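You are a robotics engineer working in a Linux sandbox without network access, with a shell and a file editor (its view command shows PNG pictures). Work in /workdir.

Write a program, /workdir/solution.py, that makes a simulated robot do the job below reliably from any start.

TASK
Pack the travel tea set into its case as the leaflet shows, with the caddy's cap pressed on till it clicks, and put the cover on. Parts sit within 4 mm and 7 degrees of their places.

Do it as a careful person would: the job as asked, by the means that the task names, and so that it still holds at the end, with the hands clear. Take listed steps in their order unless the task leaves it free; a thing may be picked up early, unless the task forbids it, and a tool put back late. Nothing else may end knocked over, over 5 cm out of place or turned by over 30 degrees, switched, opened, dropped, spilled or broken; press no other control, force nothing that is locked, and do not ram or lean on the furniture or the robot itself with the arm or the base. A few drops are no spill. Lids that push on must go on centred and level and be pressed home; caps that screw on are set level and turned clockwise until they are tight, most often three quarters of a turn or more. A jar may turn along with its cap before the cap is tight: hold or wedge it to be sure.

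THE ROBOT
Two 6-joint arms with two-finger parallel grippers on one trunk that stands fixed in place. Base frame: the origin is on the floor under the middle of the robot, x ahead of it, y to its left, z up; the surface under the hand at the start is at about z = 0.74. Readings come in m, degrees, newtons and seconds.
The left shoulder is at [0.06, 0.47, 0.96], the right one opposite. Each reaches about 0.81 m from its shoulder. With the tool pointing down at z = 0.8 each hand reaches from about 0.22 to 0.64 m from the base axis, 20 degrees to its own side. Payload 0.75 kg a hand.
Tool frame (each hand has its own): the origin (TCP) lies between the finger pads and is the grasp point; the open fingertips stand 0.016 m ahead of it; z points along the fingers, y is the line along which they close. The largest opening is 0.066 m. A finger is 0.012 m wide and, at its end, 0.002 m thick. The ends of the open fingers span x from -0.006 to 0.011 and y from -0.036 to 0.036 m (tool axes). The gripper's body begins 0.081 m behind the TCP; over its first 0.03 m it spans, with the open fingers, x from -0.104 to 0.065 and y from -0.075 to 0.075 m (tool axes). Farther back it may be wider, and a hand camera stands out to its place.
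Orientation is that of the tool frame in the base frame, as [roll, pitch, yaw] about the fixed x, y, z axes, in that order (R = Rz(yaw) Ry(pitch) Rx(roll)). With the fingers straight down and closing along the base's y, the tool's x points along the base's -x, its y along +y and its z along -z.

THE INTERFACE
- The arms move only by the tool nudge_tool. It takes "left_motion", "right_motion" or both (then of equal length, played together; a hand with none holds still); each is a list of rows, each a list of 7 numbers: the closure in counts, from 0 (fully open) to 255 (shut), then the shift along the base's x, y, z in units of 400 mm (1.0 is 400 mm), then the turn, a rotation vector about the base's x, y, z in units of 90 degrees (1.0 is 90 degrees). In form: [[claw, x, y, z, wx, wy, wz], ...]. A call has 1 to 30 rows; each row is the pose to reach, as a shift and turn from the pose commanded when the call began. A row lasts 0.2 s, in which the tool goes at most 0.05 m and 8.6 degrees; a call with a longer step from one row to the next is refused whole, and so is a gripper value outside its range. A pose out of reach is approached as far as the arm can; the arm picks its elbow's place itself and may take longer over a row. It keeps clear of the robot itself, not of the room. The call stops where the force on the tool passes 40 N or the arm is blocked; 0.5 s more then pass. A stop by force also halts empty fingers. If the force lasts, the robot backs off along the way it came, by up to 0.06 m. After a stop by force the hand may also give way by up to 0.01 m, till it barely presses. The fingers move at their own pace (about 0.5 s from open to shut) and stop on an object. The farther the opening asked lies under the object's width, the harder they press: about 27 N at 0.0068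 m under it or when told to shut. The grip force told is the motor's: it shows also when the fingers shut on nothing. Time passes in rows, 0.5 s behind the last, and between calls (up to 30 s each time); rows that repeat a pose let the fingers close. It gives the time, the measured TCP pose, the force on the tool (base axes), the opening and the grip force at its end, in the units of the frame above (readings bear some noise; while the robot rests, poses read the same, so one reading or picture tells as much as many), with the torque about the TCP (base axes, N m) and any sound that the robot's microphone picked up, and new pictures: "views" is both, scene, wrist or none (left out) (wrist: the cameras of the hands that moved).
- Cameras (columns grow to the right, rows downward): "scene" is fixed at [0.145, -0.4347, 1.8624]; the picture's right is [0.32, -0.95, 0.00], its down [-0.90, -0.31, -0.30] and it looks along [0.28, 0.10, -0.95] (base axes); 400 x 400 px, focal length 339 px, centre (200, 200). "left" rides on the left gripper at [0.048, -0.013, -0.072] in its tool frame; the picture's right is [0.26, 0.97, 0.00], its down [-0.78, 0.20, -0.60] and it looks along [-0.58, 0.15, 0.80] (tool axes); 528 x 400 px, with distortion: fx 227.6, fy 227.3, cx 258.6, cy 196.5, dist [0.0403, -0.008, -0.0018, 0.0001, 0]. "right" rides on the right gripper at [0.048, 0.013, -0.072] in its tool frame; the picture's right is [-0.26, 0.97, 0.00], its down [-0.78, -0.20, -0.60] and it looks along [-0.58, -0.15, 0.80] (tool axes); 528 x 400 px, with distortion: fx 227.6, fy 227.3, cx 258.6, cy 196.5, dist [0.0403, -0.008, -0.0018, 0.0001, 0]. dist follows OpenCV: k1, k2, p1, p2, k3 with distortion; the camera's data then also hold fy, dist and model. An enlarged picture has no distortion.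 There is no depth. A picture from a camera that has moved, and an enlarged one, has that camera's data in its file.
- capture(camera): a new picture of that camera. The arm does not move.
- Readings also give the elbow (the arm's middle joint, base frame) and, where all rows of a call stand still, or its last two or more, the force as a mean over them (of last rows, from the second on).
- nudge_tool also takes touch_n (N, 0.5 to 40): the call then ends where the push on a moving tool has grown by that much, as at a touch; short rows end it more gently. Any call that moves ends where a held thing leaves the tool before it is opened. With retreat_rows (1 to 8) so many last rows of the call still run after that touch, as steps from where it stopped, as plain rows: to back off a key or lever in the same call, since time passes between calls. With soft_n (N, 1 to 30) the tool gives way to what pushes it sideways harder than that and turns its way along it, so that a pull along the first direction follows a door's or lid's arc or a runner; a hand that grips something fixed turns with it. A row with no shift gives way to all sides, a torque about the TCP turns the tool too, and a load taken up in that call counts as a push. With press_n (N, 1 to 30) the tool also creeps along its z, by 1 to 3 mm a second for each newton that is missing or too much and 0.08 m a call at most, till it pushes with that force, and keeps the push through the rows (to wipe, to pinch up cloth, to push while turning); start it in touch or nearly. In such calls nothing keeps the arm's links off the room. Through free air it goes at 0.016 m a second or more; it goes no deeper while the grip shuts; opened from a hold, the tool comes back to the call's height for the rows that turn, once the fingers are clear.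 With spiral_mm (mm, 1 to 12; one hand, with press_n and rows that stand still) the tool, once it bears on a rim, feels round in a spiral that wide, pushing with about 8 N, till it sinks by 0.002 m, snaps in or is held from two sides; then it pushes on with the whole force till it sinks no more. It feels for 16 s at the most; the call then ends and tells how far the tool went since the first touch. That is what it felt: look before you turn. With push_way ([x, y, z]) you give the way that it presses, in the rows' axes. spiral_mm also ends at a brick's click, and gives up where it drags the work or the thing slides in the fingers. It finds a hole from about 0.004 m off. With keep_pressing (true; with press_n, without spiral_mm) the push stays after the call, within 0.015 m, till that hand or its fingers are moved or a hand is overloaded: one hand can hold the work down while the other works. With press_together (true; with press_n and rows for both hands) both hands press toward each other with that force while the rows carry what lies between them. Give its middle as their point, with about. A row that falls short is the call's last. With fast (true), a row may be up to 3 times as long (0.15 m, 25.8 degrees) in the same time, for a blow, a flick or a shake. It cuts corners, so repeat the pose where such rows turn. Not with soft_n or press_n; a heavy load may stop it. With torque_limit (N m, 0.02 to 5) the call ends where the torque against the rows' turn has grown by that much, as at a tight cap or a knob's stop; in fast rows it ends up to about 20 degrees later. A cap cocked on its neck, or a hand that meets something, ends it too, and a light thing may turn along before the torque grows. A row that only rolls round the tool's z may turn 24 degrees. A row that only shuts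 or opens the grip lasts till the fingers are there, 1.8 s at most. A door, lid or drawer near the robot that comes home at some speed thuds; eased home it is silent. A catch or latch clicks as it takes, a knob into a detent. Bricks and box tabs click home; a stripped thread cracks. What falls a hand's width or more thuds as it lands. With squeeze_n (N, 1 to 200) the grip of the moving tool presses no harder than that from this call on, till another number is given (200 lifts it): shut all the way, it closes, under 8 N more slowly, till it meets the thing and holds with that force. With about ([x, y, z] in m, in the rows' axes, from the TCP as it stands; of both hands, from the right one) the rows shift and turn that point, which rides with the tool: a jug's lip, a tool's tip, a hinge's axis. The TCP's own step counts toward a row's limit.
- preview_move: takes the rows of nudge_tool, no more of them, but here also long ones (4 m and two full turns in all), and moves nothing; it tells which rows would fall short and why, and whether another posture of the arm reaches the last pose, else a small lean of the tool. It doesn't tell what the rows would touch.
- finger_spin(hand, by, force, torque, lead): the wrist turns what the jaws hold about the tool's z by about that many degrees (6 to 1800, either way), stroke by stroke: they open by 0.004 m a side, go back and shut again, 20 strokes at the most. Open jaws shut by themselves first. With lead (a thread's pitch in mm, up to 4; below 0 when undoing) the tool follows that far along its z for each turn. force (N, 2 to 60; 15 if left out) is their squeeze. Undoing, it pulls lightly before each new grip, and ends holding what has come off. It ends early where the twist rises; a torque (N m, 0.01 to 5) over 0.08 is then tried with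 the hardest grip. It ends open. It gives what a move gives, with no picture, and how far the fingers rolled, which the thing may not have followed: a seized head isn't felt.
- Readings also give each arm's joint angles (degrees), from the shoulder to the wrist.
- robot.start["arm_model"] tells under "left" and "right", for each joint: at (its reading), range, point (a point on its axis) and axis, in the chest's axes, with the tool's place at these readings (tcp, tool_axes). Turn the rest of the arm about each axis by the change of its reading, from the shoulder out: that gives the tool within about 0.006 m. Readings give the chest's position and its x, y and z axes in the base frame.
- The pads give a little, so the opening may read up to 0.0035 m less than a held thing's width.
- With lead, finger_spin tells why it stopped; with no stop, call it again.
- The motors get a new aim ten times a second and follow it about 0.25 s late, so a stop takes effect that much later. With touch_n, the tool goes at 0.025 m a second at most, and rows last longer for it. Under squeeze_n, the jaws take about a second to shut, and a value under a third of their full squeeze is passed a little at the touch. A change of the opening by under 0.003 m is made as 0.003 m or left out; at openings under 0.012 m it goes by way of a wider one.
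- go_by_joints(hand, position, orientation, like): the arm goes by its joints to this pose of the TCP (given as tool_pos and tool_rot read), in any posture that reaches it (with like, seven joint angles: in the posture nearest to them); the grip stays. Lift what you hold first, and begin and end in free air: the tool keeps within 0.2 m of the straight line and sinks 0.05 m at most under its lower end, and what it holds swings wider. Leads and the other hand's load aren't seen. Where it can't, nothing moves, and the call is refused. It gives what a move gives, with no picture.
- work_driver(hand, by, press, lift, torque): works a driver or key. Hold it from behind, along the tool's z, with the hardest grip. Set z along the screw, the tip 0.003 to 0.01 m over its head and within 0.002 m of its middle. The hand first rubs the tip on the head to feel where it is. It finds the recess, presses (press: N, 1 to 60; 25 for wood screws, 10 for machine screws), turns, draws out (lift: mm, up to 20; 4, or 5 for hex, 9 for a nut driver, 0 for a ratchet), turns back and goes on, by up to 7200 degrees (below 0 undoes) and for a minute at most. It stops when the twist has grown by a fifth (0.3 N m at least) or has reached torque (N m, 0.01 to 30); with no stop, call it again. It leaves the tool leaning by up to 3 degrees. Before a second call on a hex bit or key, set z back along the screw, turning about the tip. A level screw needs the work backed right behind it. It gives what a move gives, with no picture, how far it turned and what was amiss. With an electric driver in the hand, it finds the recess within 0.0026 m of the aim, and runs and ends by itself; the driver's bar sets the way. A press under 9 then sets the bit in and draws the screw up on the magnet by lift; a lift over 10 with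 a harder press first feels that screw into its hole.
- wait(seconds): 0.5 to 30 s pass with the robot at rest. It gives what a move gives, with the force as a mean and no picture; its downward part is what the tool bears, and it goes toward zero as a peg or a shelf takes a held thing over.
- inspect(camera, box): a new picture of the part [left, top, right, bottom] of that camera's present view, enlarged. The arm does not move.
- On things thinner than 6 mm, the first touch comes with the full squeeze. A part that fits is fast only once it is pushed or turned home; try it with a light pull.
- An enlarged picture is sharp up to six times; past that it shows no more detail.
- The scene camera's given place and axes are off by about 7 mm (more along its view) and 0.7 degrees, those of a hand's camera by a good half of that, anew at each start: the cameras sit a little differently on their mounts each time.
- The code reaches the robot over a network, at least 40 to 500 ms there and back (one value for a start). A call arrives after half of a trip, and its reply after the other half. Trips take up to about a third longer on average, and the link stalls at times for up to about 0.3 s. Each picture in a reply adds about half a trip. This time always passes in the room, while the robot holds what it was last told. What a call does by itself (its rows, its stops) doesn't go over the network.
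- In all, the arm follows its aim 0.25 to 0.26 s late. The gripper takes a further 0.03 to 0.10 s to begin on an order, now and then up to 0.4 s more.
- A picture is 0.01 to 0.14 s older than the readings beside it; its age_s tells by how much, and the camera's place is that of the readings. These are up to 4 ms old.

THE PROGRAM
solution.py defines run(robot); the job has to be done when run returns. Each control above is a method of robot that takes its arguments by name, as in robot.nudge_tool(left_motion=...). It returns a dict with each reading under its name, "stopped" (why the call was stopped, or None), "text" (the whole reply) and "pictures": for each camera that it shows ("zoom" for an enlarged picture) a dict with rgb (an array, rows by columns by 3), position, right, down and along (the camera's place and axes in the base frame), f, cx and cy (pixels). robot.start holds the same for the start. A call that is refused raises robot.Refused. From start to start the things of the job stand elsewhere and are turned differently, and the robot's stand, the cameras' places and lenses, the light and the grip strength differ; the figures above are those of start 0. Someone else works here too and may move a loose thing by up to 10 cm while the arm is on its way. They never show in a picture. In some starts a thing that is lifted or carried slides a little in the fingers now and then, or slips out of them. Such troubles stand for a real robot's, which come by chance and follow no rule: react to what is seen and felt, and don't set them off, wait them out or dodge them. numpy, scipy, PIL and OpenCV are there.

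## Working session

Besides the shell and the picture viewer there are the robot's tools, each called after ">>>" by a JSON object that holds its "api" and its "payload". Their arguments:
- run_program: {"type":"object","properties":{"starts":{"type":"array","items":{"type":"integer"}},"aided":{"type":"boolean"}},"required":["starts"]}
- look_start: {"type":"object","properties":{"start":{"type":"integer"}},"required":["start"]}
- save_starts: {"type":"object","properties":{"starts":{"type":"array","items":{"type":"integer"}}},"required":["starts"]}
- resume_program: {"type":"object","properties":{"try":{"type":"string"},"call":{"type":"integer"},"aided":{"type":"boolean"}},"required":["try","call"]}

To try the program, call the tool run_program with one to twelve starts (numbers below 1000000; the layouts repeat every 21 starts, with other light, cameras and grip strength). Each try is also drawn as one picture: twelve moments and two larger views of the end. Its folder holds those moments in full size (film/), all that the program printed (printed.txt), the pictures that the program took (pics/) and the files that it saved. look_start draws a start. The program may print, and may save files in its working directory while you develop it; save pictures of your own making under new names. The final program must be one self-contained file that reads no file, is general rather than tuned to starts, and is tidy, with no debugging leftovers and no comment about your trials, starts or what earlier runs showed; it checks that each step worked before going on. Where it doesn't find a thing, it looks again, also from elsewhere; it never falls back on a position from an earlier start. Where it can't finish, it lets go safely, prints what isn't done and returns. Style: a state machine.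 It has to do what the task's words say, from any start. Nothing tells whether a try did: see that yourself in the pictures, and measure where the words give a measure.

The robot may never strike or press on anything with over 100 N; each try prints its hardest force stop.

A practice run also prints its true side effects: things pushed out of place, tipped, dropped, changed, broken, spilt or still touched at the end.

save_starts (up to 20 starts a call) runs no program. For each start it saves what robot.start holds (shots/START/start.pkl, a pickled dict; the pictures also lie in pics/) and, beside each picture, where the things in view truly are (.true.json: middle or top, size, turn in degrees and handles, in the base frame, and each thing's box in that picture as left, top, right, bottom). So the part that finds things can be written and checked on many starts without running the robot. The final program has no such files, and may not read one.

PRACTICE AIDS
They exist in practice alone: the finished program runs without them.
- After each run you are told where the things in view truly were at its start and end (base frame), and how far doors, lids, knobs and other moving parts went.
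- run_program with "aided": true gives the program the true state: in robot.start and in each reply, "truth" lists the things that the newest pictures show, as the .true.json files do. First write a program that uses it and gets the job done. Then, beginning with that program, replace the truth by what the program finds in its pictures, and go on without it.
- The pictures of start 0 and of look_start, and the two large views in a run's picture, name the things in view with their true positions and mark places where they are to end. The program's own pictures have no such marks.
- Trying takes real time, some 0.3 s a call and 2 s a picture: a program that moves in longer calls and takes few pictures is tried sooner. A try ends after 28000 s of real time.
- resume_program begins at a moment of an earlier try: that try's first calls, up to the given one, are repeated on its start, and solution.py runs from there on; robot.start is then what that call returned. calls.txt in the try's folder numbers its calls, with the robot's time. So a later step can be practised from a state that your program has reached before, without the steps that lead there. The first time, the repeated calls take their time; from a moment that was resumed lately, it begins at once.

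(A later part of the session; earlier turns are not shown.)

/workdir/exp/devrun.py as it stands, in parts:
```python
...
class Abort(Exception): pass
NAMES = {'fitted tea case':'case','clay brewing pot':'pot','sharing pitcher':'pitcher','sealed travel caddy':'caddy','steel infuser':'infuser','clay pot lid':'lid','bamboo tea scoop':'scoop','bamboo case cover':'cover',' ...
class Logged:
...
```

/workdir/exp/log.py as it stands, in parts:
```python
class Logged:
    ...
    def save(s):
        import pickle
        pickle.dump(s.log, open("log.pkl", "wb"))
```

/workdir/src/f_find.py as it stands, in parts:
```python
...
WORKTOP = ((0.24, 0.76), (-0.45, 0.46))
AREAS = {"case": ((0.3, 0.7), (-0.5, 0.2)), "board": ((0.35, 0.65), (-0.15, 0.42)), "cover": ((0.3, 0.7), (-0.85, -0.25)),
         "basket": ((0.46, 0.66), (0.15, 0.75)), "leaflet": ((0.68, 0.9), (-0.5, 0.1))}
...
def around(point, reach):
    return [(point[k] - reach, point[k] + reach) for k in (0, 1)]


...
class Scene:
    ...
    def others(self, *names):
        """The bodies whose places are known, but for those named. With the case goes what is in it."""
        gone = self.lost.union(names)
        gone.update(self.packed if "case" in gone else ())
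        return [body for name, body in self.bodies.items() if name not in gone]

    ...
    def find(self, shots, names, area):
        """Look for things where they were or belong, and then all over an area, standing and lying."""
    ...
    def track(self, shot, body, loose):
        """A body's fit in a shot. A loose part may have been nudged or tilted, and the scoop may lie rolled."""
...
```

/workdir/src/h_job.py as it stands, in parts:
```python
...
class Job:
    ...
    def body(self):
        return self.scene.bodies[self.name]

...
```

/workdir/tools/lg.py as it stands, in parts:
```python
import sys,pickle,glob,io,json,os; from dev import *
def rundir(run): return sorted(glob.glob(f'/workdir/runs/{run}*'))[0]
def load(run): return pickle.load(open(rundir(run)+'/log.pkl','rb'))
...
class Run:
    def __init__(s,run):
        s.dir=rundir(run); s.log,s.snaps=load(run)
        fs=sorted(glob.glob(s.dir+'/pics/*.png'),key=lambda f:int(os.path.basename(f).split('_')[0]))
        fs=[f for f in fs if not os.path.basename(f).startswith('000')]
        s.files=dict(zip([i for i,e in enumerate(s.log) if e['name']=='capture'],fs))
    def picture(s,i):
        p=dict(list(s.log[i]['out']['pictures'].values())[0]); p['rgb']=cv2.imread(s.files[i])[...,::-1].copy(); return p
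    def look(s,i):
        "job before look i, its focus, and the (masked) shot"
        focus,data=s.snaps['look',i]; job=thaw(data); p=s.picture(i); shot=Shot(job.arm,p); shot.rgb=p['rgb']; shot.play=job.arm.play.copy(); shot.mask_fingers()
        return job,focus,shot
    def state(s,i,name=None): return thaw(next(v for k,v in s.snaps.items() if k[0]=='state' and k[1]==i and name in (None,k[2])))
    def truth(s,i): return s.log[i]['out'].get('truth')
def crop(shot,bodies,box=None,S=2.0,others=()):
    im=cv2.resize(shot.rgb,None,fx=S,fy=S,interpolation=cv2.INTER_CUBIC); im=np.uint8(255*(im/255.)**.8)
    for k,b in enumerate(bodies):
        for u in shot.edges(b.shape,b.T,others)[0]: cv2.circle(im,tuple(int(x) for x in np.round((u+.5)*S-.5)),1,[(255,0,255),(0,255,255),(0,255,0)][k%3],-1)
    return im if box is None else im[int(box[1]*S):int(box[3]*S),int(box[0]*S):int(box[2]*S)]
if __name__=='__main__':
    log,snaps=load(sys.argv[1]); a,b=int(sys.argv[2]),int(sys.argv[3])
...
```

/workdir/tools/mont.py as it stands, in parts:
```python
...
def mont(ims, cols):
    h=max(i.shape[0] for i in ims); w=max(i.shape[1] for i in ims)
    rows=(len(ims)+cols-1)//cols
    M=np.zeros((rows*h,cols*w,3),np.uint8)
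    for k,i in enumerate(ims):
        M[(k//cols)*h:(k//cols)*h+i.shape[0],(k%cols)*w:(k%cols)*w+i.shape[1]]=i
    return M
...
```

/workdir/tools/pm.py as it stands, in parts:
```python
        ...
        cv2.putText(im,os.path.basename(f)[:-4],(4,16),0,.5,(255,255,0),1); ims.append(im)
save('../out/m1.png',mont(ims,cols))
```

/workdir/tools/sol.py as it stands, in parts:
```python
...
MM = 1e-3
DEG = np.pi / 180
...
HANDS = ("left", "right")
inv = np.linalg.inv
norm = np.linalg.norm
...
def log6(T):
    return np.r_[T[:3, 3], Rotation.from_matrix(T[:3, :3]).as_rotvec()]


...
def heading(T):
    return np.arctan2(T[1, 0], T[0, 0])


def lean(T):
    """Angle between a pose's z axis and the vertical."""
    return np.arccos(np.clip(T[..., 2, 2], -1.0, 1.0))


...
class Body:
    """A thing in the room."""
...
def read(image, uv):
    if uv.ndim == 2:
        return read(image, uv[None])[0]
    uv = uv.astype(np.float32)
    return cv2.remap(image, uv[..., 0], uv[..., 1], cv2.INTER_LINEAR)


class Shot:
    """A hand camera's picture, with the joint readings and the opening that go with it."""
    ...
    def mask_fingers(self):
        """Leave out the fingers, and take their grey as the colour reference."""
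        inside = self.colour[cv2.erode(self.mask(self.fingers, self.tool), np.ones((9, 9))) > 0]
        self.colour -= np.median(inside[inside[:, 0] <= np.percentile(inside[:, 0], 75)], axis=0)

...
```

```bash
cd /workdir/runs && awk '/^176 |look 176/,/== pitcher/' 027_start13/trace.txt | cut -c1-200 | head -70; echo ......; awk '/^32[0-9] /,/== infuser/' 027_start19/trace.txt | cut -c1-200 | head -40
```

```text
   look 176: 2 seen LOST {'caddy'}  
   look 178: 3 seen LOST {'caddy'}  
   look 180: 4 seen LOST {'caddy'}  
== caddy right cost 10.3 tilt 34/55 seat t=478 cpu=115 wall=713
   look 187: 2 seen | caddy 0.88 [ 2.7 -2.4 -0.6] tilt 89/90 
   look 189: 2 seen | caddy 0.84 [ 2.8 -2.4 -0.7] tilt 90/90 
192 carry caddy w=43.7 f=[-10.4  -8.8   4.7]
   look 194: 3 seen  | held 0.88 [ 2.8 -2.7 -0.4] tilt 90/90 grip [ 0.5 -0.1 -0.4 -0.1  0.5 -0.1]
197 line_up caddy w=43.7 f=[-4.4 -6.8  2.6]
   look 198: 3 seen | case 0.90 [ 2.2 -3.  -0.5] tilt 0/0 yaw 0.3 | held 0.86 [ 2.6 -3.2 -0.2] tilt 1/1 grip [ 0.7 -0.2 -0.9 -0.2  0.1 -0.1]
   look 200: 3 seen | case 0.86 [ 1.6 -3.3 -0.4] tilt 0/0 yaw 0.2 | held 0.87 [ 1.8 -4.1 -0.2] tilt 1/0 grip [ 0.6 -0.1 -0.8  0.  -0.1 -0.1]
   look 202: 3 seen | case 0.81 [ 1.4 -3.5 -0.4] tilt 0/0 yaw 0.1 | held 0.88 [ 2.5 -4.  -1. ] tilt 0/0 grip [ 0.5 -0.1 -0.7 -0.  -0.  -0.1]
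202 insert caddy w=43.7 f=[-1.8 -6.3  4. ]
      203 miss [ 0.2  0.9 -0.4] f [-3.1 -6.1  2.9] gap 19.2
      204 miss [0.9 1.3 1.3] f [ 3.6  6.8 -6.7] gap 21.1
      205 miss [ 0.2 -0.6 -0.6] f [-1.6 -4.   3.1] gap 19.1
      206 miss [-0.  -0.5  0.4] f [-3.1 -6.1  4.9] gap 9.6
      207 miss [-0.3 -0.3  1.4] f [-2.4 -4.2  6.9] gap -0.5
   look 208: 3 seen  | held 0.83 [  2.   -5.5 -22.7] tilt 6/0 grip [-13.    1.4 -16.4   1.3  -5.7  -0.1]
      210 miss [-0.3  0.9 -0. ] f [-1.4 -6.4  3.5] gap 9.0
      211 miss [-0.   0.3  0.2] f [-3.3 -4.7  2.8] gap -1.8
   look 212: 3 seen  | held 0.75 [  4.1  -6.5 -21.4] tilt 1/6 grip [-12.9   1.3 -16.6   2.2  -5.7  -0.3]
212 release caddy w=43.7 f=[-3.3 -4.7  2.8]
   look 216: 2 seen | caddy UNSEEN [-0.9  4.5 -8.4] tilt 1/21 
== caddy right cost -0.2 tilt 12/0 seat t=589 cpu=130 wall=854
   look 222: 2 seen | caddy UNSEEN [ -5.2 124.8   2.2] tilt 12/21 
== caddy right cost 2.4 tilt 14/40 seat t=615 cpu=140 wall=924
   look 225: 1 seen | caddy UNSEEN [ 1.7 -6.4 18.6] tilt 54/21 
== caddy right cost 1.0 tilt 9/26 seat t=632 cpu=143 wall=944
   look 228: 2 seen | caddy 0.85 [ 0.9  3.1 -2.9] tilt 29/21 
== caddy right cost 0.4 tilt 11/18 seat t=640 cpu=144 wall=954
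   look 232: 3 seen | caddy 0.79 [ 1.3 -0.7 -3.2] tilt 27/21 
   look 234: 3 seen | caddy 0.86 [ 1.2 -3.3 -3.4] tilt 25/21 
237 carry caddy w=43.4 f=[-0.5 -1.7  2.9]
   look 239: 3 seen  | held 0.85 [ 1.6 -3.9 -0.5] tilt 21/21 grip [-0.9  0.2  4.1  1.1  4.2 -0.1]
241 line_up caddy w=43.4 f=[ 6.1  4.2 -3.8]
   look 242: 2 seen | case 0.91 [ 2.3 -2.4 -0.3] tilt 0/0 yaw 0.0 | held 0.91 [ 1.  -4.1 -0.1] tilt 1/1 grip [-1.1 -0.2  4.4 -0.   4.3 -0. ]
   look 244: 2 seen | case 0.90 [ 2.3 -2.3 -0.3] tilt 0/0 yaw -0.0 | held 0.94 [ 1.  -3.5 -0.8] tilt 0/1 grip [-1.  -0.2  4.3 -0.   4.3 -0. ]
   look 246: 2 seen | case 0.89 [ 2.4 -2.2 -0.3] tilt 0/0 yaw -0.1 | held 0.92 [ 1.3 -3.1 -0.1] tilt 1/1 grip [-1.  -0.2  4.2 -0.1  4.2 -0. ]
246 insert caddy w=43.4 f=[1.2 1.9 3.8]
      247 miss [ 0.4 -0.9 -0.9] f [0.5 2.  3.1] gap 18.7
      248 miss [ 0.  -0.6  0.5] f [ 5.2  1.5 -6.4] gap 20.0
      249 miss [-0.5 -0.9 -0.6] f [1.1 0.5 4.3] gap 8.5
      250 miss [ 0.  -0.6  1. ] f [ 0.3 -2.2 10. ] gap -0.9
   look 251: 2 seen  | held 0.90 [ 1.  -4.4 -0.6] tilt 0/0 grip [-1.1 -0.2  4.4 -0.1  4.2 -0. ]
251 release caddy w=43.4 f=[ 0.3 -2.2 10. ]
   look 255: 2 seen | caddy 0.92 [ 2.  -2.6  0.6] tilt 1/0 
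255 accept caddy w=57.3 f=[-2.2 -0.8 -6.6]
== pitcher left cost 2.0 tilt 9/9 [0.31, -0.015, 0.74] t=699 cpu=148 wall=1020
......
329 carry caddy w=43.5 f=[2.6 2.2 5.1]
   look 331: 3 seen  | held 0.83 [ 1.9 -2.6 -0.4] tilt 2/0 grip [ 1.1 -0.4  2.2  0.6 -1.8  0.1]
332 line_up caddy w=43.5 f=[-10.2  -2.    1.4]
   look 333: 2 seen | case UNSEEN [  3.4 -38.2  -0.5] tilt 0/0 yaw 0.3 | held 0.82 [ 2.7 -2.6 -0.4] tilt 2/2 grip [ 1.2 -0.3  1.7 -0.6 -2.1  0.1]
333 retry caddy w=43.5 f=[-10.2  -2.    1.4]
333 carry caddy w=43.5 f=[-10.2  -2.    1.4]
   look 334: 2 seen LOST {'case'}  | held 0.83 [ 2.7 -2.5 -0.3] tilt 2/2 grip [-0. -0.  0.  0. -0.  0.]
335 line_up caddy w=43.5 f=[ 6.   7.6 -3.7]
   look 336: 2 seen LOST {'case'}  | held 0.81 [ 2.6 -2.   0.1] tilt 1/2 grip [-0.1  0.1  0.4  1.7  0.3 -0. ]
   look 338: 4 seen LOST {'case'}  | held 0.89 [ 3.7 -1.3 -0.8] tilt 2/2 grip [0.5 0.3 0.2 0.4 2.3 0. ]
338 set_down caddy w=43.5 f=[0.9 0.1 3. ]
      339 miss [ 0.7 -0.1  0.5] f [ -7.1 -10.3   1.9] gap 6.6
      340 miss [2.7 2.9 3.8] f [-1.  -0.5  3.2] gap 2.7
340 release caddy w=43.5 f=[-1.  -0.5  3.2]
   look 344: 4 seen LOST {'case'} | caddy 0.86 [ 2.6 -2.  -0. ] tilt 0/0 
344 search case w=56.4 f=[-0.1 -0.5 -5.9]
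   look 348: 1 seen LOST {'case'}  
   look 350: 1 seen LOST {'case'}  
   look 352: 0 seen LOST {'case'}  
== caddy right cost -0.8 tilt 0/0 seat t=680 cpu=94 wall=867
   look 356: 5 seen | caddy 0.84 [ 2.6 -1.9 -0.3] tilt 0/0 
   look 358: 5 seen | caddy 0.85 [ 2.8 -1.7 -0.4] tilt 0/0 
361 carry caddy w=43.5 f=[2.2 3.1 4.7]
   look 363: 4 seen  | held 0.80 [ 2.8 -1.3 -0.5] tilt 1/0 grip [-0.5 -0.1  1.3  0.  -0.1  0.1]
364 line_up caddy w=43.5 f=[-11.7  -3.3  -0.1]
   look 365: 2 seen | case 0.88 [ 2.1 -1.2 -0.3] tilt 0/0 yaw 0.3 | held 0.78 [ 2.1 -2.4 -0.7] tilt 1/0 grip [-0.9 -0.4  1.5  0.2 -1.4  0.1]
   look 367: 2 seen | case 0.89 [ 2.3 -1.  -0.3] tilt 0/0 yaw 0.3 | held 0.84 [ 3.5 -2.  -0.4] tilt 2/2 grip [-0.4  0.   1.6 -0.2  0.2  0.1]
   look 369: 2 seen | case 0.83 [ 2.1 -0.8 -0.2] tilt 0/0 yaw 0.3 | held 0.89 [ 3.2 -1.9 -0.7] tilt 0/0 grip [-0.3 -0.1  1.3 -0.1  0.1  0.1]
369 insert caddy w=43.5 f=[-11.2  -5.8   1.2]
      370 miss [-0.1  0.6 -0.2] f [-7.8 -2.3  1.5] gap 19.4
      371 miss [ 0.6 -0.3  0.6] f [0.  0.5 2.4] gap 9.7
      372 miss [ 0.8 -0.4  1.5] f [ 2.4 -0.3  3.1] gap -0.4
   look 373: 2 seen  | held 0.91 [ 3.  -2.5 -0.8] tilt 0/0 grip [-0.3 -0.1  1.4  0.2  0.1  0.1]
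373 release caddy w=43.5 f=[ 2.4 -0.3  3.1]
   look 377: 2 seen | caddy 0.86 [ 2.5 -2.   0.1] tilt 0/0 
377 accept caddy w=56.7 f=[ 0.1 -0.3 -5.8]
377 preview infuser w=56.7 f=[ 0.1 -0.3 -5.8]
   look 381: 3 seen | case 0.88 [ 2.8 -1.  -0.2] tilt 0/0 yaw 0.1 
   look 382: 4 seen | pot 0.97 [ 2.9 -1.7 -0.3] tilt 0/0 
== infuser right cost 2.5 tilt 33/33 seat t=730 cpu=101 wall=951
```

```bash
cd /workdir/tools && cat > sm.py <<'E'
from lg import *
# sm.py RUN i j k ... : looks with the believed bodies (before the look) drawn
def panel(R,i,names=None,S=1.0):
    job,focus,shot=R.look(i); B=job.scene.bodies
    im=crop(shot,[B[n] for n in (names or [focus or job.name]) if n in B],S=S); cv2.putText(im,'%d %s'%(i,focus),(4,16),0,.5,(255,255,0),1); return im
if __name__=='__main__':
    ims=[]
    for a in sys.argv[2:]:
        r,ids=a.split(':'); R=Run(r); ims+=[panel(R,int(i)) for i in ids.split(',')]
    save('../out/m1.png',mont(ims,int(sys.argv[1])))
E
grep -n "look" ../runs/027_start19/trace.txt | awk -F'look ' '$2+0>398' | cut -c1-150 | head -24;  grep "look" ../runs/027_start9/trace.txt | awk -F'look ' '$2+0>383' | cut -c1-150 | head -6
```

```text
203:   look 401: 3 seen LOST {'infuser'}  
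204:   look 403: 3 seen LOST {'infuser'}  
205:   look 405: 2 seen LOST {'infuser'}  
207:   look 408: 1 seen | case 0.81 [ 3.2 -1.7 -0.1] tilt 0/0 yaw 0.2 
208:   look 409: 2 seen | pot 0.97 [ 3.2 -2.7 -0.2] tilt 0/0 
210:   look 414: 1 seen | infuser UNSEEN [ -88.5 -167.1   26.3] tilt 86/81 
212:   look 418: 1 seen | infuser UNSEEN [ -91.4 -170.3   16.4] tilt 103/81 
214:   look 421: 2 seen | infuser 0.67 [-102.2 -169.7   12.5] tilt 106/81 
216:   look 424: 1 seen | infuser UNSEEN [-102.2 -169.7   12.5] tilt 106/81 
218:   look 427: 1 seen LOST {'infuser'} | infuser UNSEEN [ -91.3 -172.3    1.8] tilt 124/81 
220:   look 433: 1 seen | infuser UNSEEN [-106.5 -173.6   -3.1] tilt 136/81 
222:   look 435: 1 seen | case 0.85 [ 2.7 -1.7 -0.2] tilt 0/0 yaw 0.3 
223:   look 436: 2 seen | pot 0.99 [ 2.5 -2.4 -0.2] tilt 0/0 
225:   look 440: 2 seen | infuser UNSEEN [-100.8 -149.8   38.2] tilt 95/81 
227:   look 448: 2 seen | infuser 0.69 [-123.9 -113.8    6.1] tilt 137/81 
229:   look 456: 2 seen | infuser UNSEEN [-123.9 -113.9    6.1] tilt 137/81 
231:   look 458: 1 seen | case 0.85 [ 2.4 -1.6 -0.2] tilt 0/0 yaw 0.3 
232:   look 459: 2 seen | pot 0.99 [ 2.3 -2.3 -0.3] tilt 0/0 
234:   look 464: 1 seen | infuser UNSEEN [ -68.8 -245.4   27. ] tilt 100/81 
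236:   look 470: 1 seen | infuser UNSEEN [ -56.8 -160.6   22.5] tilt 168/81 
238:   look 473: 2 seen | infuser 0.74 [ -75.1 -180.5   22.3] tilt 90/81 
240:   look 475: 1 seen | case 0.81 [ 2.9 -2.1 -0.2] tilt 0/0 yaw 0.2 
241:   look 476: 2 seen | pot 0.96 [ 3.1 -2.8 -0.3] tilt 0/0 
243:   look 481: 1 seen | infuser UNSEEN [ -75.1 -180.4   22.3] tilt 90/81 
   look 386: 4 seen LOST {'infuser'}  
   look 388: 5 seen LOST {'infuser'}  
   look 390: 5 seen LOST {'infuser'}  
   look 392: 2 seen LOST {'infuser'}  
   look 394: 4 seen LOST {'infuser'}  
   look 396: 2 seen LOST {'infuser'}  
```

```bash
cd /workdir/tools && grep "look" ../runs/027_start10/trace.txt | awk -F'look ' '$2+0>298' | cut -c1-100 | head -4; python sm.py 4 027_start13:202,208,216,222 027_start19:401,403,405,414 027_start9:386,388,390,333x 2>&1 | tail -1; python sm.py 4 027_start13:202,208,216,222 027_start19:401,403,405,333 027_start9:386,388,390 027_start10:301
```

```text
   look 301: 1 seen LOST {'infuser'}  
   look 303: 3 seen LOST {'infuser'}  
   look 306: 1 seen LOST {'infuser'}  
   look 308: 1 seen LOST {'infuser'}  
ValueError: invalid literal for int() with base 10: '333x'
```

View /workdir/out/m1.png

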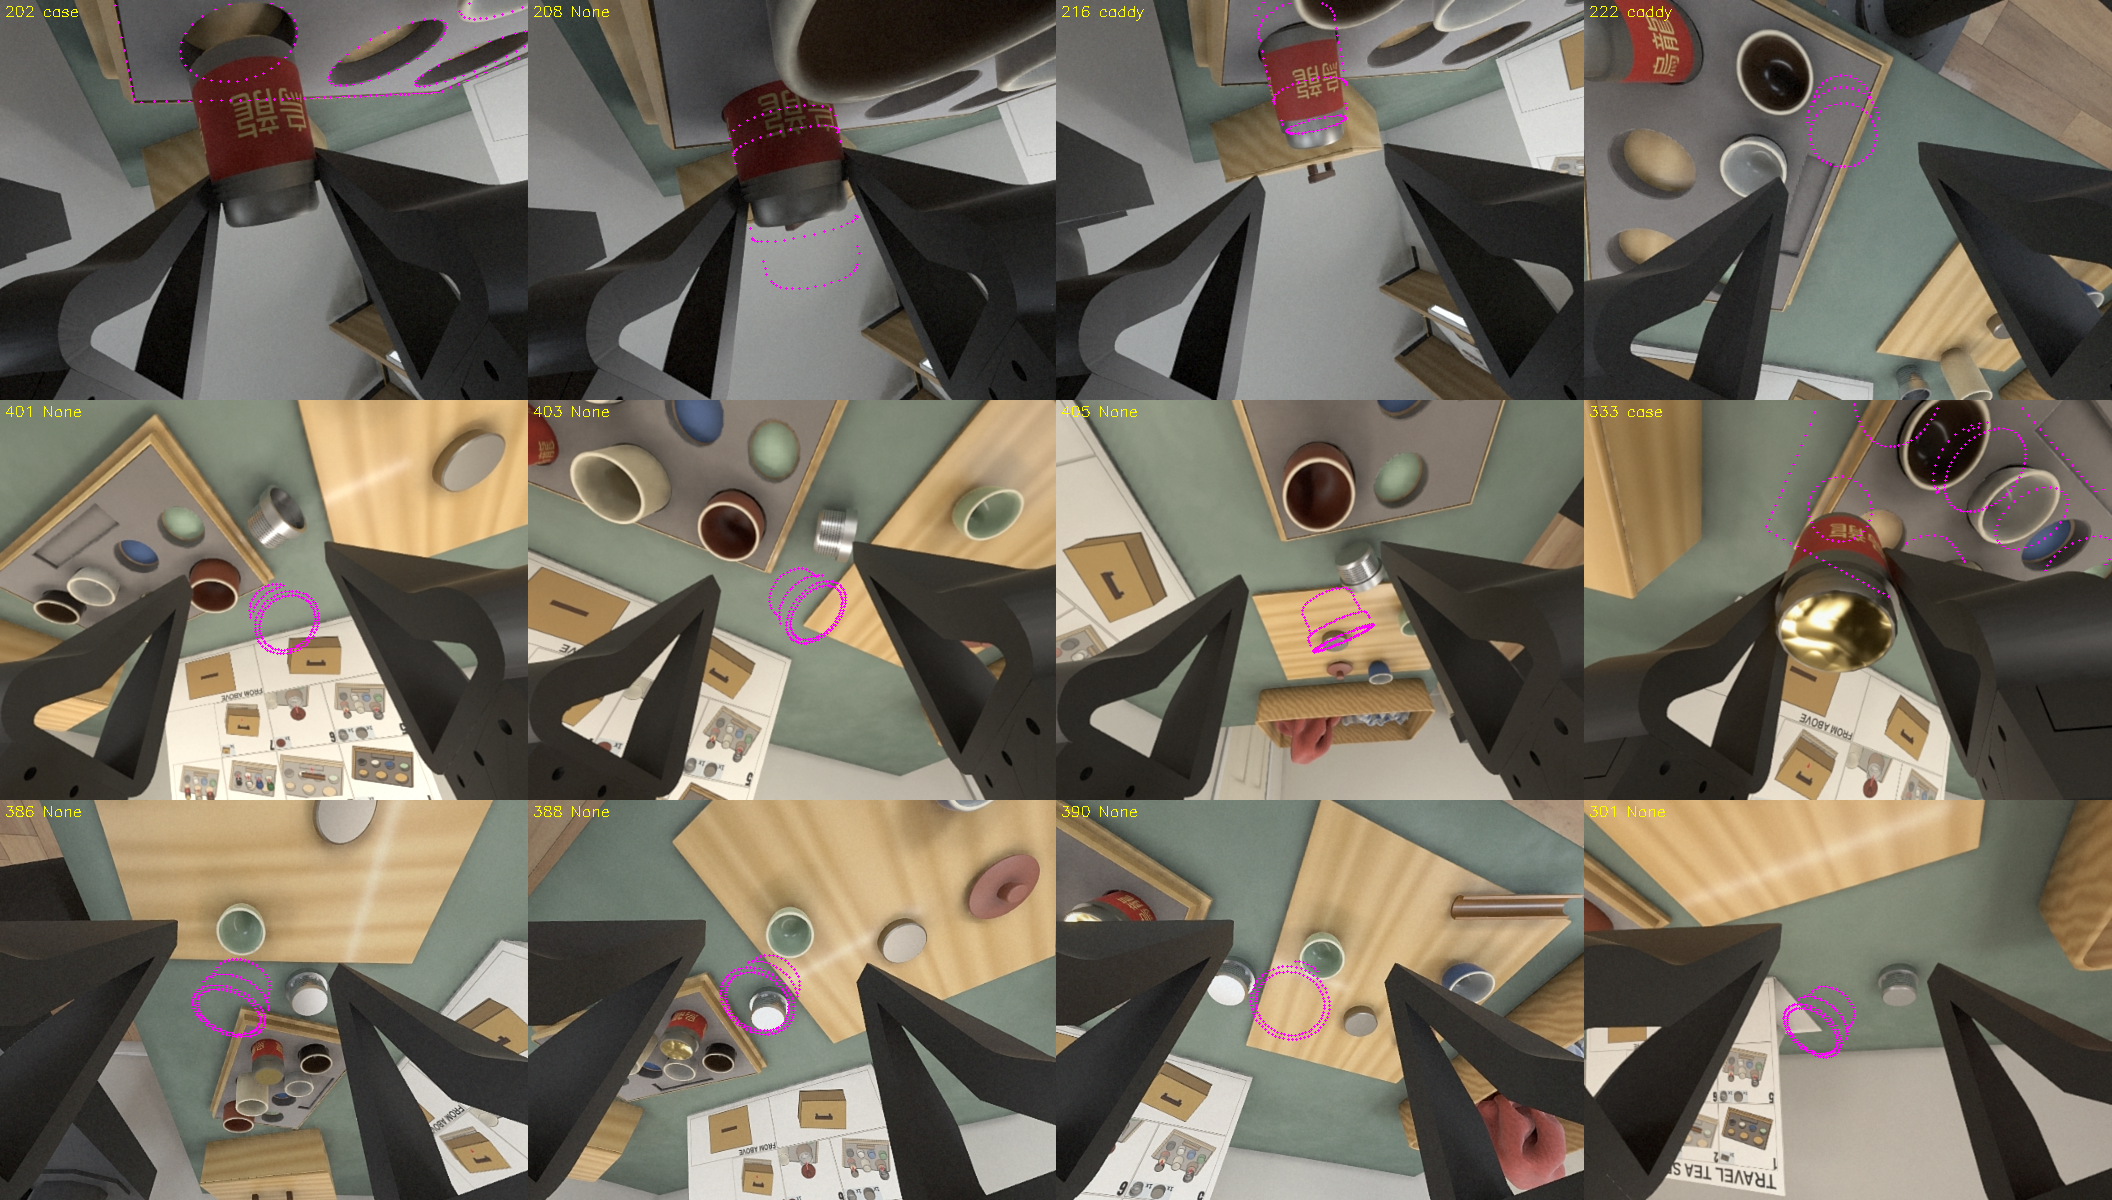

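```bash
cd /workdir/tools && cat > t1.py <<'E'
from lg import *
# replay the searches of some runs offline:  t1.py RUNPREFIX [name]
def searches(R):
    ks=sorted((k[1],k[2]) for k in R.snaps if k[0]=='state'); looks=sorted(k[1] for k in R.snaps if k[0]=='look')
    for i,n in ks:
        if n!='search': continue
        end=min([j for j,_ in ks if j>i],default=len(R.log)); ls=[l for l in looks if i<l<=end]
        if ls: yield i,ls
def true_at(R,i,name):
    for j in list(range(i,min(i+60,len(R.log))))+list(range(i,0,-1)):
        if j>i and R.log[j]['tag'] in('grasp','carry'): continue
        if j>i and any(R.log[k]['tag']=='grasp' for k in range(i,j)): continue
        ts=[t for t in R.truth(j) or [] if NAMES.get(t['name'])==name] if R.log[j]['name']=='capture' else []
        if ts: return ts[0]
def setup(R,i,ls):
    job=R.look(ls[-1])[0]; shots=[]
    for l in ls:
        arm=job.arms[HANDS.index(R.log[l]['args']['camera'])]; p=R.picture(l); s=Shot(arm,p); s.rgb=p['rgb']; s.mask_fingers(); shots.append(s)
    j0=R.state(i,'search'); name=job.name
    area=around(j0.body.middle,.16) if len(ls)<5 else AREAS.get(name,WORKTOP)
    return job,shots,name,area
if __name__=='__main__':
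  for d in sorted(glob.glob('/workdir/runs/%s*'%sys.argv[1])):
    R=Run(os.path.basename(d)+'/' [:0]); R.__init__(os.path.basename(d)); seen=set()
    for i,ls in searches(R):
        job,shots,name,area=setup(R,i,ls); t=true_at(R,i,name)
        if t is None or (len(sys.argv)>2 and name not in sys.argv[2:]): continue
        key=(name,tuple(np.round(t['centre'],2)),len(ls)<5)
        if key in seen: continue
        seen.add(key); t0=time.time(); S=job.scene; S.find(shots,[name],area); b=S.bodies[name]
        inside=all(area[k][0]<t['centre'][k]<area[k][1] for k in (0,1))
        print(os.path.basename(d),i,name,len(ls),'shots','true',t['centre'],t['tilt'],'' if inside else '(outside)','->','LOST' if name in S.lost else '%s tilt %.0f %s'%(((b.middle-t['centre'])/MM).round(0),lean(b.T)/DEG,'' if norm(b.middle-t['centre'])<.012 and abs(lean(b.T)/DEG-t['tilt'])<15 else 'WRONG'),'%.0fs'%(time.time()-t0),flush=True)
E
python - <<'E'
import re
s=open('lg.py').read()
s=s.replace("def rundir(run): return sorted(glob.glob(f'/workdir/runs/{run}*'))[0]","def rundir(run): return f'/workdir/runs/{run}' if os.path.isdir(f'/workdir/runs/{run}') else sorted(glob.glob(f'/workdir/runs/{run}*'))[0]")
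open('lg.py','w').write(s)
from lg import *
R=Run('027_start19'); last=None
for i,e in enumerate(R.log):
    for t in e['out'].get('truth') or []:
        if t['name']=='fitted tea case' and t['centre']!=last: last=t['centre']; print(i,last)
E
grep -n "case" ../runs/027_start19/trace.txt | cut -c1-120 | sed -n 8,22p; awk '/^278 /,/^329 /' ../runs/027_start19/trace.txt | cut -c1-170;  (OMP_NUM_THREADS=1 python t1.py 027_start1 > ../out/t1a.txt 2>&1 &) ; OMP_NUM_THREADS=1 python t1.py '027_start[02-9]' > ../out/t1b.txt 2>&1; sleep 45; cat ../out/t1a.txt ../out/t1b.txt
```

```text
0 [0.473, -0.21, 0.753]
85:   look 197: 2 seen | case 0.87 [ 2.5 -1.  -0.5] tilt 0/0 yaw 0.4 | held 0.96 [ 3.4 -2.5  0.3] tilt 0/0 grip [-0.3  0
86:   look 199: 2 seen | case 0.84 [ 2.8 -0.8 -0.5] tilt 0/0 yaw 0.5 | held 0.95 [ 2.7 -1.8 -0.6] tilt 0/0 grip [-0.3  0
158:   look 333: 2 seen | case UNSEEN [  3.4 -38.2  -0.5] tilt 0/0 yaw 0.3 | held 0.82 [ 2.7 -2.6 -0.4] tilt 2/2 grip [ 
161:   look 334: 2 seen LOST {'case'}  | held 0.83 [ 2.7 -2.5 -0.3] tilt 2/2 grip [-0. -0.  0.  0. -0.  0.]
163:   look 336: 2 seen LOST {'case'}  | held 0.81 [ 2.6 -2.   0.1] tilt 1/2 grip [-0.1  0.1  0.4  1.7  0.3 -0. ]
164:   look 338: 4 seen LOST {'case'}  | held 0.89 [ 3.7 -1.3 -0.8] tilt 2/2 grip [0.5 0.3 0.2 0.4 2.3 0. ]
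169:   look 344: 4 seen LOST {'case'} | caddy 0.86 [ 2.6 -2.  -0. ] tilt 0/0 
170:344 search case w=56.4 f=[-0.1 -0.5 -5.9]
171:   look 348: 1 seen LOST {'case'}  
172:   look 350: 1 seen LOST {'case'}  
173:   look 352: 0 seen LOST {'case'}  
180:   look 365: 2 seen | case 0.88 [ 2.1 -1.2 -0.3] tilt 0/0 yaw 0.3 | held 0.78 [ 2.1 -2.4 -0.7] tilt 1/0 grip [-0.9 -
181:   look 367: 2 seen | case 0.89 [ 2.3 -1.  -0.3] tilt 0/0 yaw 0.3 | held 0.84 [ 3.5 -2.  -0.4] tilt 2/2 grip [-0.4  
182:   look 369: 2 seen | case 0.83 [ 2.1 -0.8 -0.2] tilt 0/0 yaw 0.3 | held 0.89 [ 3.2 -1.9 -0.7] tilt 0/0 grip [-0.3 -
192:   look 381: 3 seen | case 0.88 [ 2.8 -1.  -0.2] tilt 0/0 yaw 0.1 
278 recover caddy w=65.9 f=[-5.1  3.7  0.6]
279 search caddy w=0.0 f=[-6.4  4.   1.3]
   look 282: 3 seen LOST {'caddy'}  
   look 284: 1 seen LOST {'caddy'}  
   look 286: 4 seen LOST {'caddy'}  
== caddy left cost 6.3 tilt 40/40 [0.31, -0.06, 0.74] t=556 cpu=81 wall=709
   look 290: 1 seen | caddy 0.90 [ 3.4 -1.4  0.2] tilt 0/0 
   look 292: 1 seen | caddy 0.87 [ 3.6 -1.4  0.2] tilt 0/0 
299 carry caddy w=43.5 f=[ 18.1 -11.5  -1.5]
   look 301: 1 seen  | held 0.90 [ 2.1 -2.  -0.2] tilt 1/0 grip [1.8 0.1 2.4 0.1 1.4 0.1]
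303 line_up caddy w=43.5 f=[ 2.5 -1.6  3.6]
   look 304: 2 seen  | held 0.87 [-0.2  1.6 -2.8] tilt 1/1 grip [1.8 0.1 2.3 0.  1.3 0.1]
304 carry caddy w=43.5 f=[ 2.5 -1.6  3.6]
   look 306: 2 seen  | held 0.86 [-0.1  1.4 -3.3] tilt 1/1 grip [-0.  0.  0.  0.  0. -0.]
307 line_up caddy w=43.5 f=[ 11.6 -13.1  -3.6]
   look 308: 1 seen  | held 0.90 [ 0.5 -1.3  0.4] tilt 1/1 grip [ 0.   0.1 -0.   0.1 -0.1 -0. ]
   look 310: 1 seen  | held 0.91 [ 1.  -1.   0.1] tilt 1/1 grip [ 0.1 -0.  -0.4 -0.  -0.5  0. ]
310 set_down caddy w=43.5 f=[-7.4 10.1  3.1]
      311 miss [ 0.   1.1 -0.3] f [-1.7  1.2  3.5] gap 5.8
      312 miss [ 0.6 -0.9  1.7] f [-8.  10.9  5. ] gap 0.2
312 release caddy w=43.5 f=[-8.  10.9  5. ]
   look 316: 1 seen | caddy 0.88 [ 1.  -1.1  0.2] tilt 0/0 
== caddy right cost -0.8 tilt 0/0 seat t=606 cpu=84 wall=770
   look 324: 3 seen | caddy 0.82 [ 1.6 -1.6  0. ] tilt 0/0 
   look 326: 4 seen | caddy 0.84 [ 1.8 -1.7 -0.2] tilt 0/0 
329 carry caddy w=43.5 f=[2.6 2.2 5.1]
027_start10 109 caddy 3 shots true [0.535, -0.006, 0.779] 0  -> [-1.  7.  0.] tilt 0  2s
027_start10 188 pot 3 shots true [0.553, -0.167, 0.78] 27  -> [1. 5. 0.] tilt 25  2s
027_start10 241 pitcher 3 shots true [0.446, 0.053, 0.778] 0  -> [-2.  7. -0.] tilt 0  1s
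027_start10 298 infuser 2 shots true [0.765, 0.123, 0.758] 180  -> LOST 15s
027_start10 303 infuser 17 shots true [0.765, 0.123, 0.758] 180 (outside) -> [-330. -394.   32.] tilt 81 WRONG 45s
027_start13 145 caddy 3 shots true [0.354, 0.001, 0.771] 0  -> [ 1. -1. -7.] tilt 179 WRONG 16s
027_start13 171 caddy 3 shots true [0.414, -0.054, 0.763] 90  -> [ 2. -1.  1.] tilt 89  5s
027_start13 276 pitcher 3 shots true [0.211, -0.717, 0.027] 92 (outside) -> LOST 14s
027_start13 283 pitcher 17 shots true [0.211, -0.717, 0.027] 92 (outside) -> LOST 34s
027_start13 430 pot 3 shots true [0.576, 0.176, 0.771] 0  -> [-1.  2. -1.] tilt 0  1s
027_start15 140 pitcher 3 shots true [0.584, 0.259, 0.778] 0  -> [ 1. -1. -0.] tilt 0  0s
027_start15 217 caddy 3 shots true [0.64, 0.118, 0.771] 180  -> [ 1. -2.  1.] tilt 179  13s
027_start15 323 pot 3 shots true [0.773, 0.28, 0.763] 180  -> [ 1. -3. -1.] tilt 179  11s
027_start15 358 infuser 3 shots true [0.327, 0.016, 0.763] 15  -> [ 0. -0.  1.] tilt 15  2s
027_start17 140 pot 3 shots true [0.365, 0.046, 0.771] 0  -> [-0. -1. -1.] tilt 0  0s
027_start17 200 pitcher 3 shots true [0.39, -0.011, 0.767] 92  -> [ 3.  1. -0.] tilt 91  17s
027_start17 354 caddy 3 shots true [0.559, -0.351, 0.786] 63  -> [3. 1. 1.] tilt 63  10s
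027_start17 409 infuser 3 shots true [0.576, -0.157, 0.804] 32  -> [3. 1. 0.] tilt 33  18s
027_start17 417 infuser 17 shots true [0.576, -0.157, 0.804] 32  -> [ 6.  2. -5.] tilt 32  42s
027_start19 147 pitcher 3 shots true [0.584, 0.322, 0.776] 31  -> [ 3. -3.  1.] tilt 30  2s
027_start19 253 pot 3 shots true [0.513, -0.118, 0.773] 0  -> [ 2. -2. -1.] tilt 0  1s
027_start19 279 caddy 3 shots true [0.678, 0.14, 0.771] 0  -> [ 2. -1.  0.] tilt 0  0s
027_start19 344 case 3 shots true [0.473, -0.21, 0.753] 0  -> [ 3. -2. -1.] tilt 0  2s
027_start19 398 infuser 3 shots true [0.474, -0.021, 0.765] 81  -> [ -88. -166.   30.] tilt 86 WRONG 17s
027_start0 110 caddy 3 shots true [0.651, -0.713, 0.762] 90 (outside) -> LOST 8s
027_start0 117 caddy 17 shots true [0.651, -0.713, 0.762] 90 (outside) -> LOST 35s
027_start0 231 pitcher 3 shots true [0.583, 0.106, 0.778] 0  -> [ 5. -3. -0.] tilt 0  0s
027_start0 307 pot 1 shots true [0.677, 0.086, 0.763] 0  -> [ 6. -4. -1.] tilt 0  0s
027_start2 111 caddy 3 shots true [0.535, -0.45, 0.786] 99  -> [ 2. -4.  1.] tilt 99  15s
027_start2 166 pot 3 shots true [0.585, -0.022, 0.771] 0  -> [ 7. -8. -1.] tilt 0  1s
027_start2 221 pitcher 3 shots true [0.526, -0.355, 0.78] 0  -> [ 2. -8. -0.] tilt 0  1s
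027_start2 248 infuser 3 shots true [0.484, 0.016, 0.771] 14  -> [ 8. -7.  2.] tilt 15  2s
027_start4 145 pitcher 3 shots true [0.326, 0.014, 0.77] 73  -> [0. 2. 2.] tilt 72  8s
027_start4 230 caddy 3 shots true [0.465, -0.001, 0.763] 90  -> [-1.  2.  0.] tilt 90  16s
027_start4 338 pot 3 shots true [0.552, -0.08, 0.773] 0  -> [ 2.  3. -1.] tilt 0  1s
027_start4 363 infuser 3 shots true [0.581, 0.08, 0.766] 0  -> [0. 3. 0.] tilt 0  3s
027_start6 138 pitcher 3 shots true [0.604, 0.325, 0.775] 18  -> [-3.  2.  1.] tilt 18  2s
027_start6 213 pot 3 shots true [0.759, 0.034, 0.766] 180  -> LOST 8s
027_start6 221 pot 17 shots true [0.759, 0.034, 0.766] 180  -> LOST 25s
027_start6 367 caddy 3 shots true [0.738, 0.095, 0.762] 90  -> [-3.  4.  1.] tilt 90  13s
027_start7 113 caddy 3 shots true [0.373, -0.148, 0.786] 60  -> [ 5. -2. -1.] tilt 61  11s
027_start7 199 pot 3 shots true [0.553, -0.163, 0.773] 0  -> [ 6. -1. -1.] tilt 0  2s
027_start7 225 pitcher 3 shots true [0.635, 0.421, 0.767] 87  -> [ 7. -1.  1.] tilt 87  15s
027_start7 256 infuser 3 shots true [0.317, 0.078, 0.758] 0  -> [ 6. -0.  0.] tilt 0  1s
027_start8 142 pot 3 shots true [0.436, 0.017, 0.768] 16  -> [-1. -0.  3.] tilt 15  1s
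027_start8 200 pitcher 3 shots true [0.314, -0.004, 0.77] 0  -> [-0. -0. -0.] tilt 0  0s
027_start8 256 caddy 3 shots true [0.418, -0.002, 0.776] 54  -> [-1.  1.  1.] tilt 55  6s
027_start8 278 caddy 3 shots true [0.417, 0.007, 0.771] 0  -> [-0. -2. -4.] tilt 174 WRONG 12s
027_start8 340 infuser 3 shots true [0.568, 0.08, 0.766] 0  -> [-1.  0.  0.] tilt 0  2s
027_start9 148 pot 3 shots true [0.577, 0.162, 0.771] 0  -> [ 2. -1. -1.] tilt 0  0s
027_start9 187 pot 3 shots true [0.292, -0.062, 0.763] 0  -> [ 2.  0. -1.] tilt 0  1s
027_start9 247 caddy 3 shots true [0.468, -0.122, 0.797] 0  -> [ 2. -1. -1.] tilt 0  10s
027_start9 301 pitcher 3 shots true [0.652, 0.138, 0.767] 92  -> [ 2. -1. -1.] tilt 92  16s
027_start9 383 infuser 3 shots true [0.499, -0.009, 0.758] 180  -> LOST 20s
027_start9 390 infuser 17 shots true [0.499, -0.009, 0.758] 180  -> LOST 38s
```

```bash
cd /workdir/tools && cat > t2.py <<'E'
from lg import *
R=Run('027_start19')
for i in (282,284,286,290,292,301,304,306,308,324,326,331,333):
    job,focus,shot=R.look(i); c=job.scene.bodies['case']; print(i,job.arm.hand,((c.middle-[.473,-.21,.753])/MM).round(1),round(heading(c.T)/DEG,1),(job.arm.offset/DEG).round(2))
job,focus,shot=R.look(304); S=job.scene; c=S.bodies['case']
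k=list(S.map.mean).index((c,'T')); print('case sd',np.sqrt(np.diag(S.map.doubt))[6*k:6*k+6]/[MM,MM,MM,DEG,DEG,DEG])
f=S.track(shot,c,False); print(f.support,f.count,log6(inv(c.T)@f.T)/[MM,MM,MM,DEG,DEG,DEG]); print(np.sqrt(np.diag(inv(f.information+1e-3*np.eye(6))))/[MM,MM,MM,DEG,DEG,DEG])
ims=[crop(shot,[c,Body('c',c.shape,f.T)],S=1.5,others=S.others('case'))]
for r,ls in (('027_start13',(148,150,152)),('027_start8',(283,285))):
    Q=Run(r); ls=[l for i,L in __import__('t1').searches(Q) if i in(145,278) for l in L]
    ims+=[crop(Q.look(l)[2],[],S=1.5) for l in ls]
save('../out/m1.png',mont(ims[:6],3))
E
python t2.py
```

```text
282 left [ 2.6 -1.1 -0.6] -84.6 [ 0.31  0.37 -0.56 -1.64 -1.49 -3.36]
284 left [ 2.6 -0.9 -0.6] -84.6 [ 0.32  0.38 -0.55 -1.63 -1.51 -3.36]
286 left [ 2.6 -0.9 -0.6] -84.6 [ 0.32  0.37 -0.55 -1.63 -1.51 -3.36]
290 left [ 2.5 -1.1 -0.6] -84.6 [ 0.3   0.35 -0.52 -1.64 -1.52 -3.35]
292 left [ 2.5 -1.1 -0.6] -84.6 [ 0.3   0.35 -0.52 -1.64 -1.52 -3.35]
301 left [ 2.5 -1.1 -0.5] -84.6 [ 0.3   0.36 -0.52 -1.64 -1.52 -3.35]
304 left [ 2.5 -1.1 -0.5] -84.6 [ 0.3   0.36 -0.52 -1.64 -1.52 -3.35]
306 left [  1.8 -18.6  -0.5] -84.7 [ 0.28  0.42 -0.52 -1.62 -1.53 -3.39]
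308 left [  3.3 -38.4  -0.5] -84.7 [ 0.27  0.45 -0.52 -1.61 -1.54 -3.42]
324 right [  3.3 -38.3  -0.5] -84.7 [ 0.95 -0.14 -0.15 -3.4   0.23  1.49]
326 right [  3.4 -38.3  -0.5] -84.7 [ 0.95 -0.13 -0.16 -3.4   0.23  1.49]
331 right [  3.4 -38.3  -0.5] -84.7 [ 0.95 -0.13 -0.15 -3.4   0.22  1.49]
333 right [  3.4 -38.2  -0.5] -84.7 [ 0.95 -0.13 -0.14 -3.4   0.22  1.49]
case sd [1.98 2.41 0.16 0.05 0.04 0.28]
0.7443801833539592 66 [ 4.25 -1.4  10.89  0.38 -1.89 -0.02]
[43.66  4.15 11.64  9.62  6.19  0.37]
```

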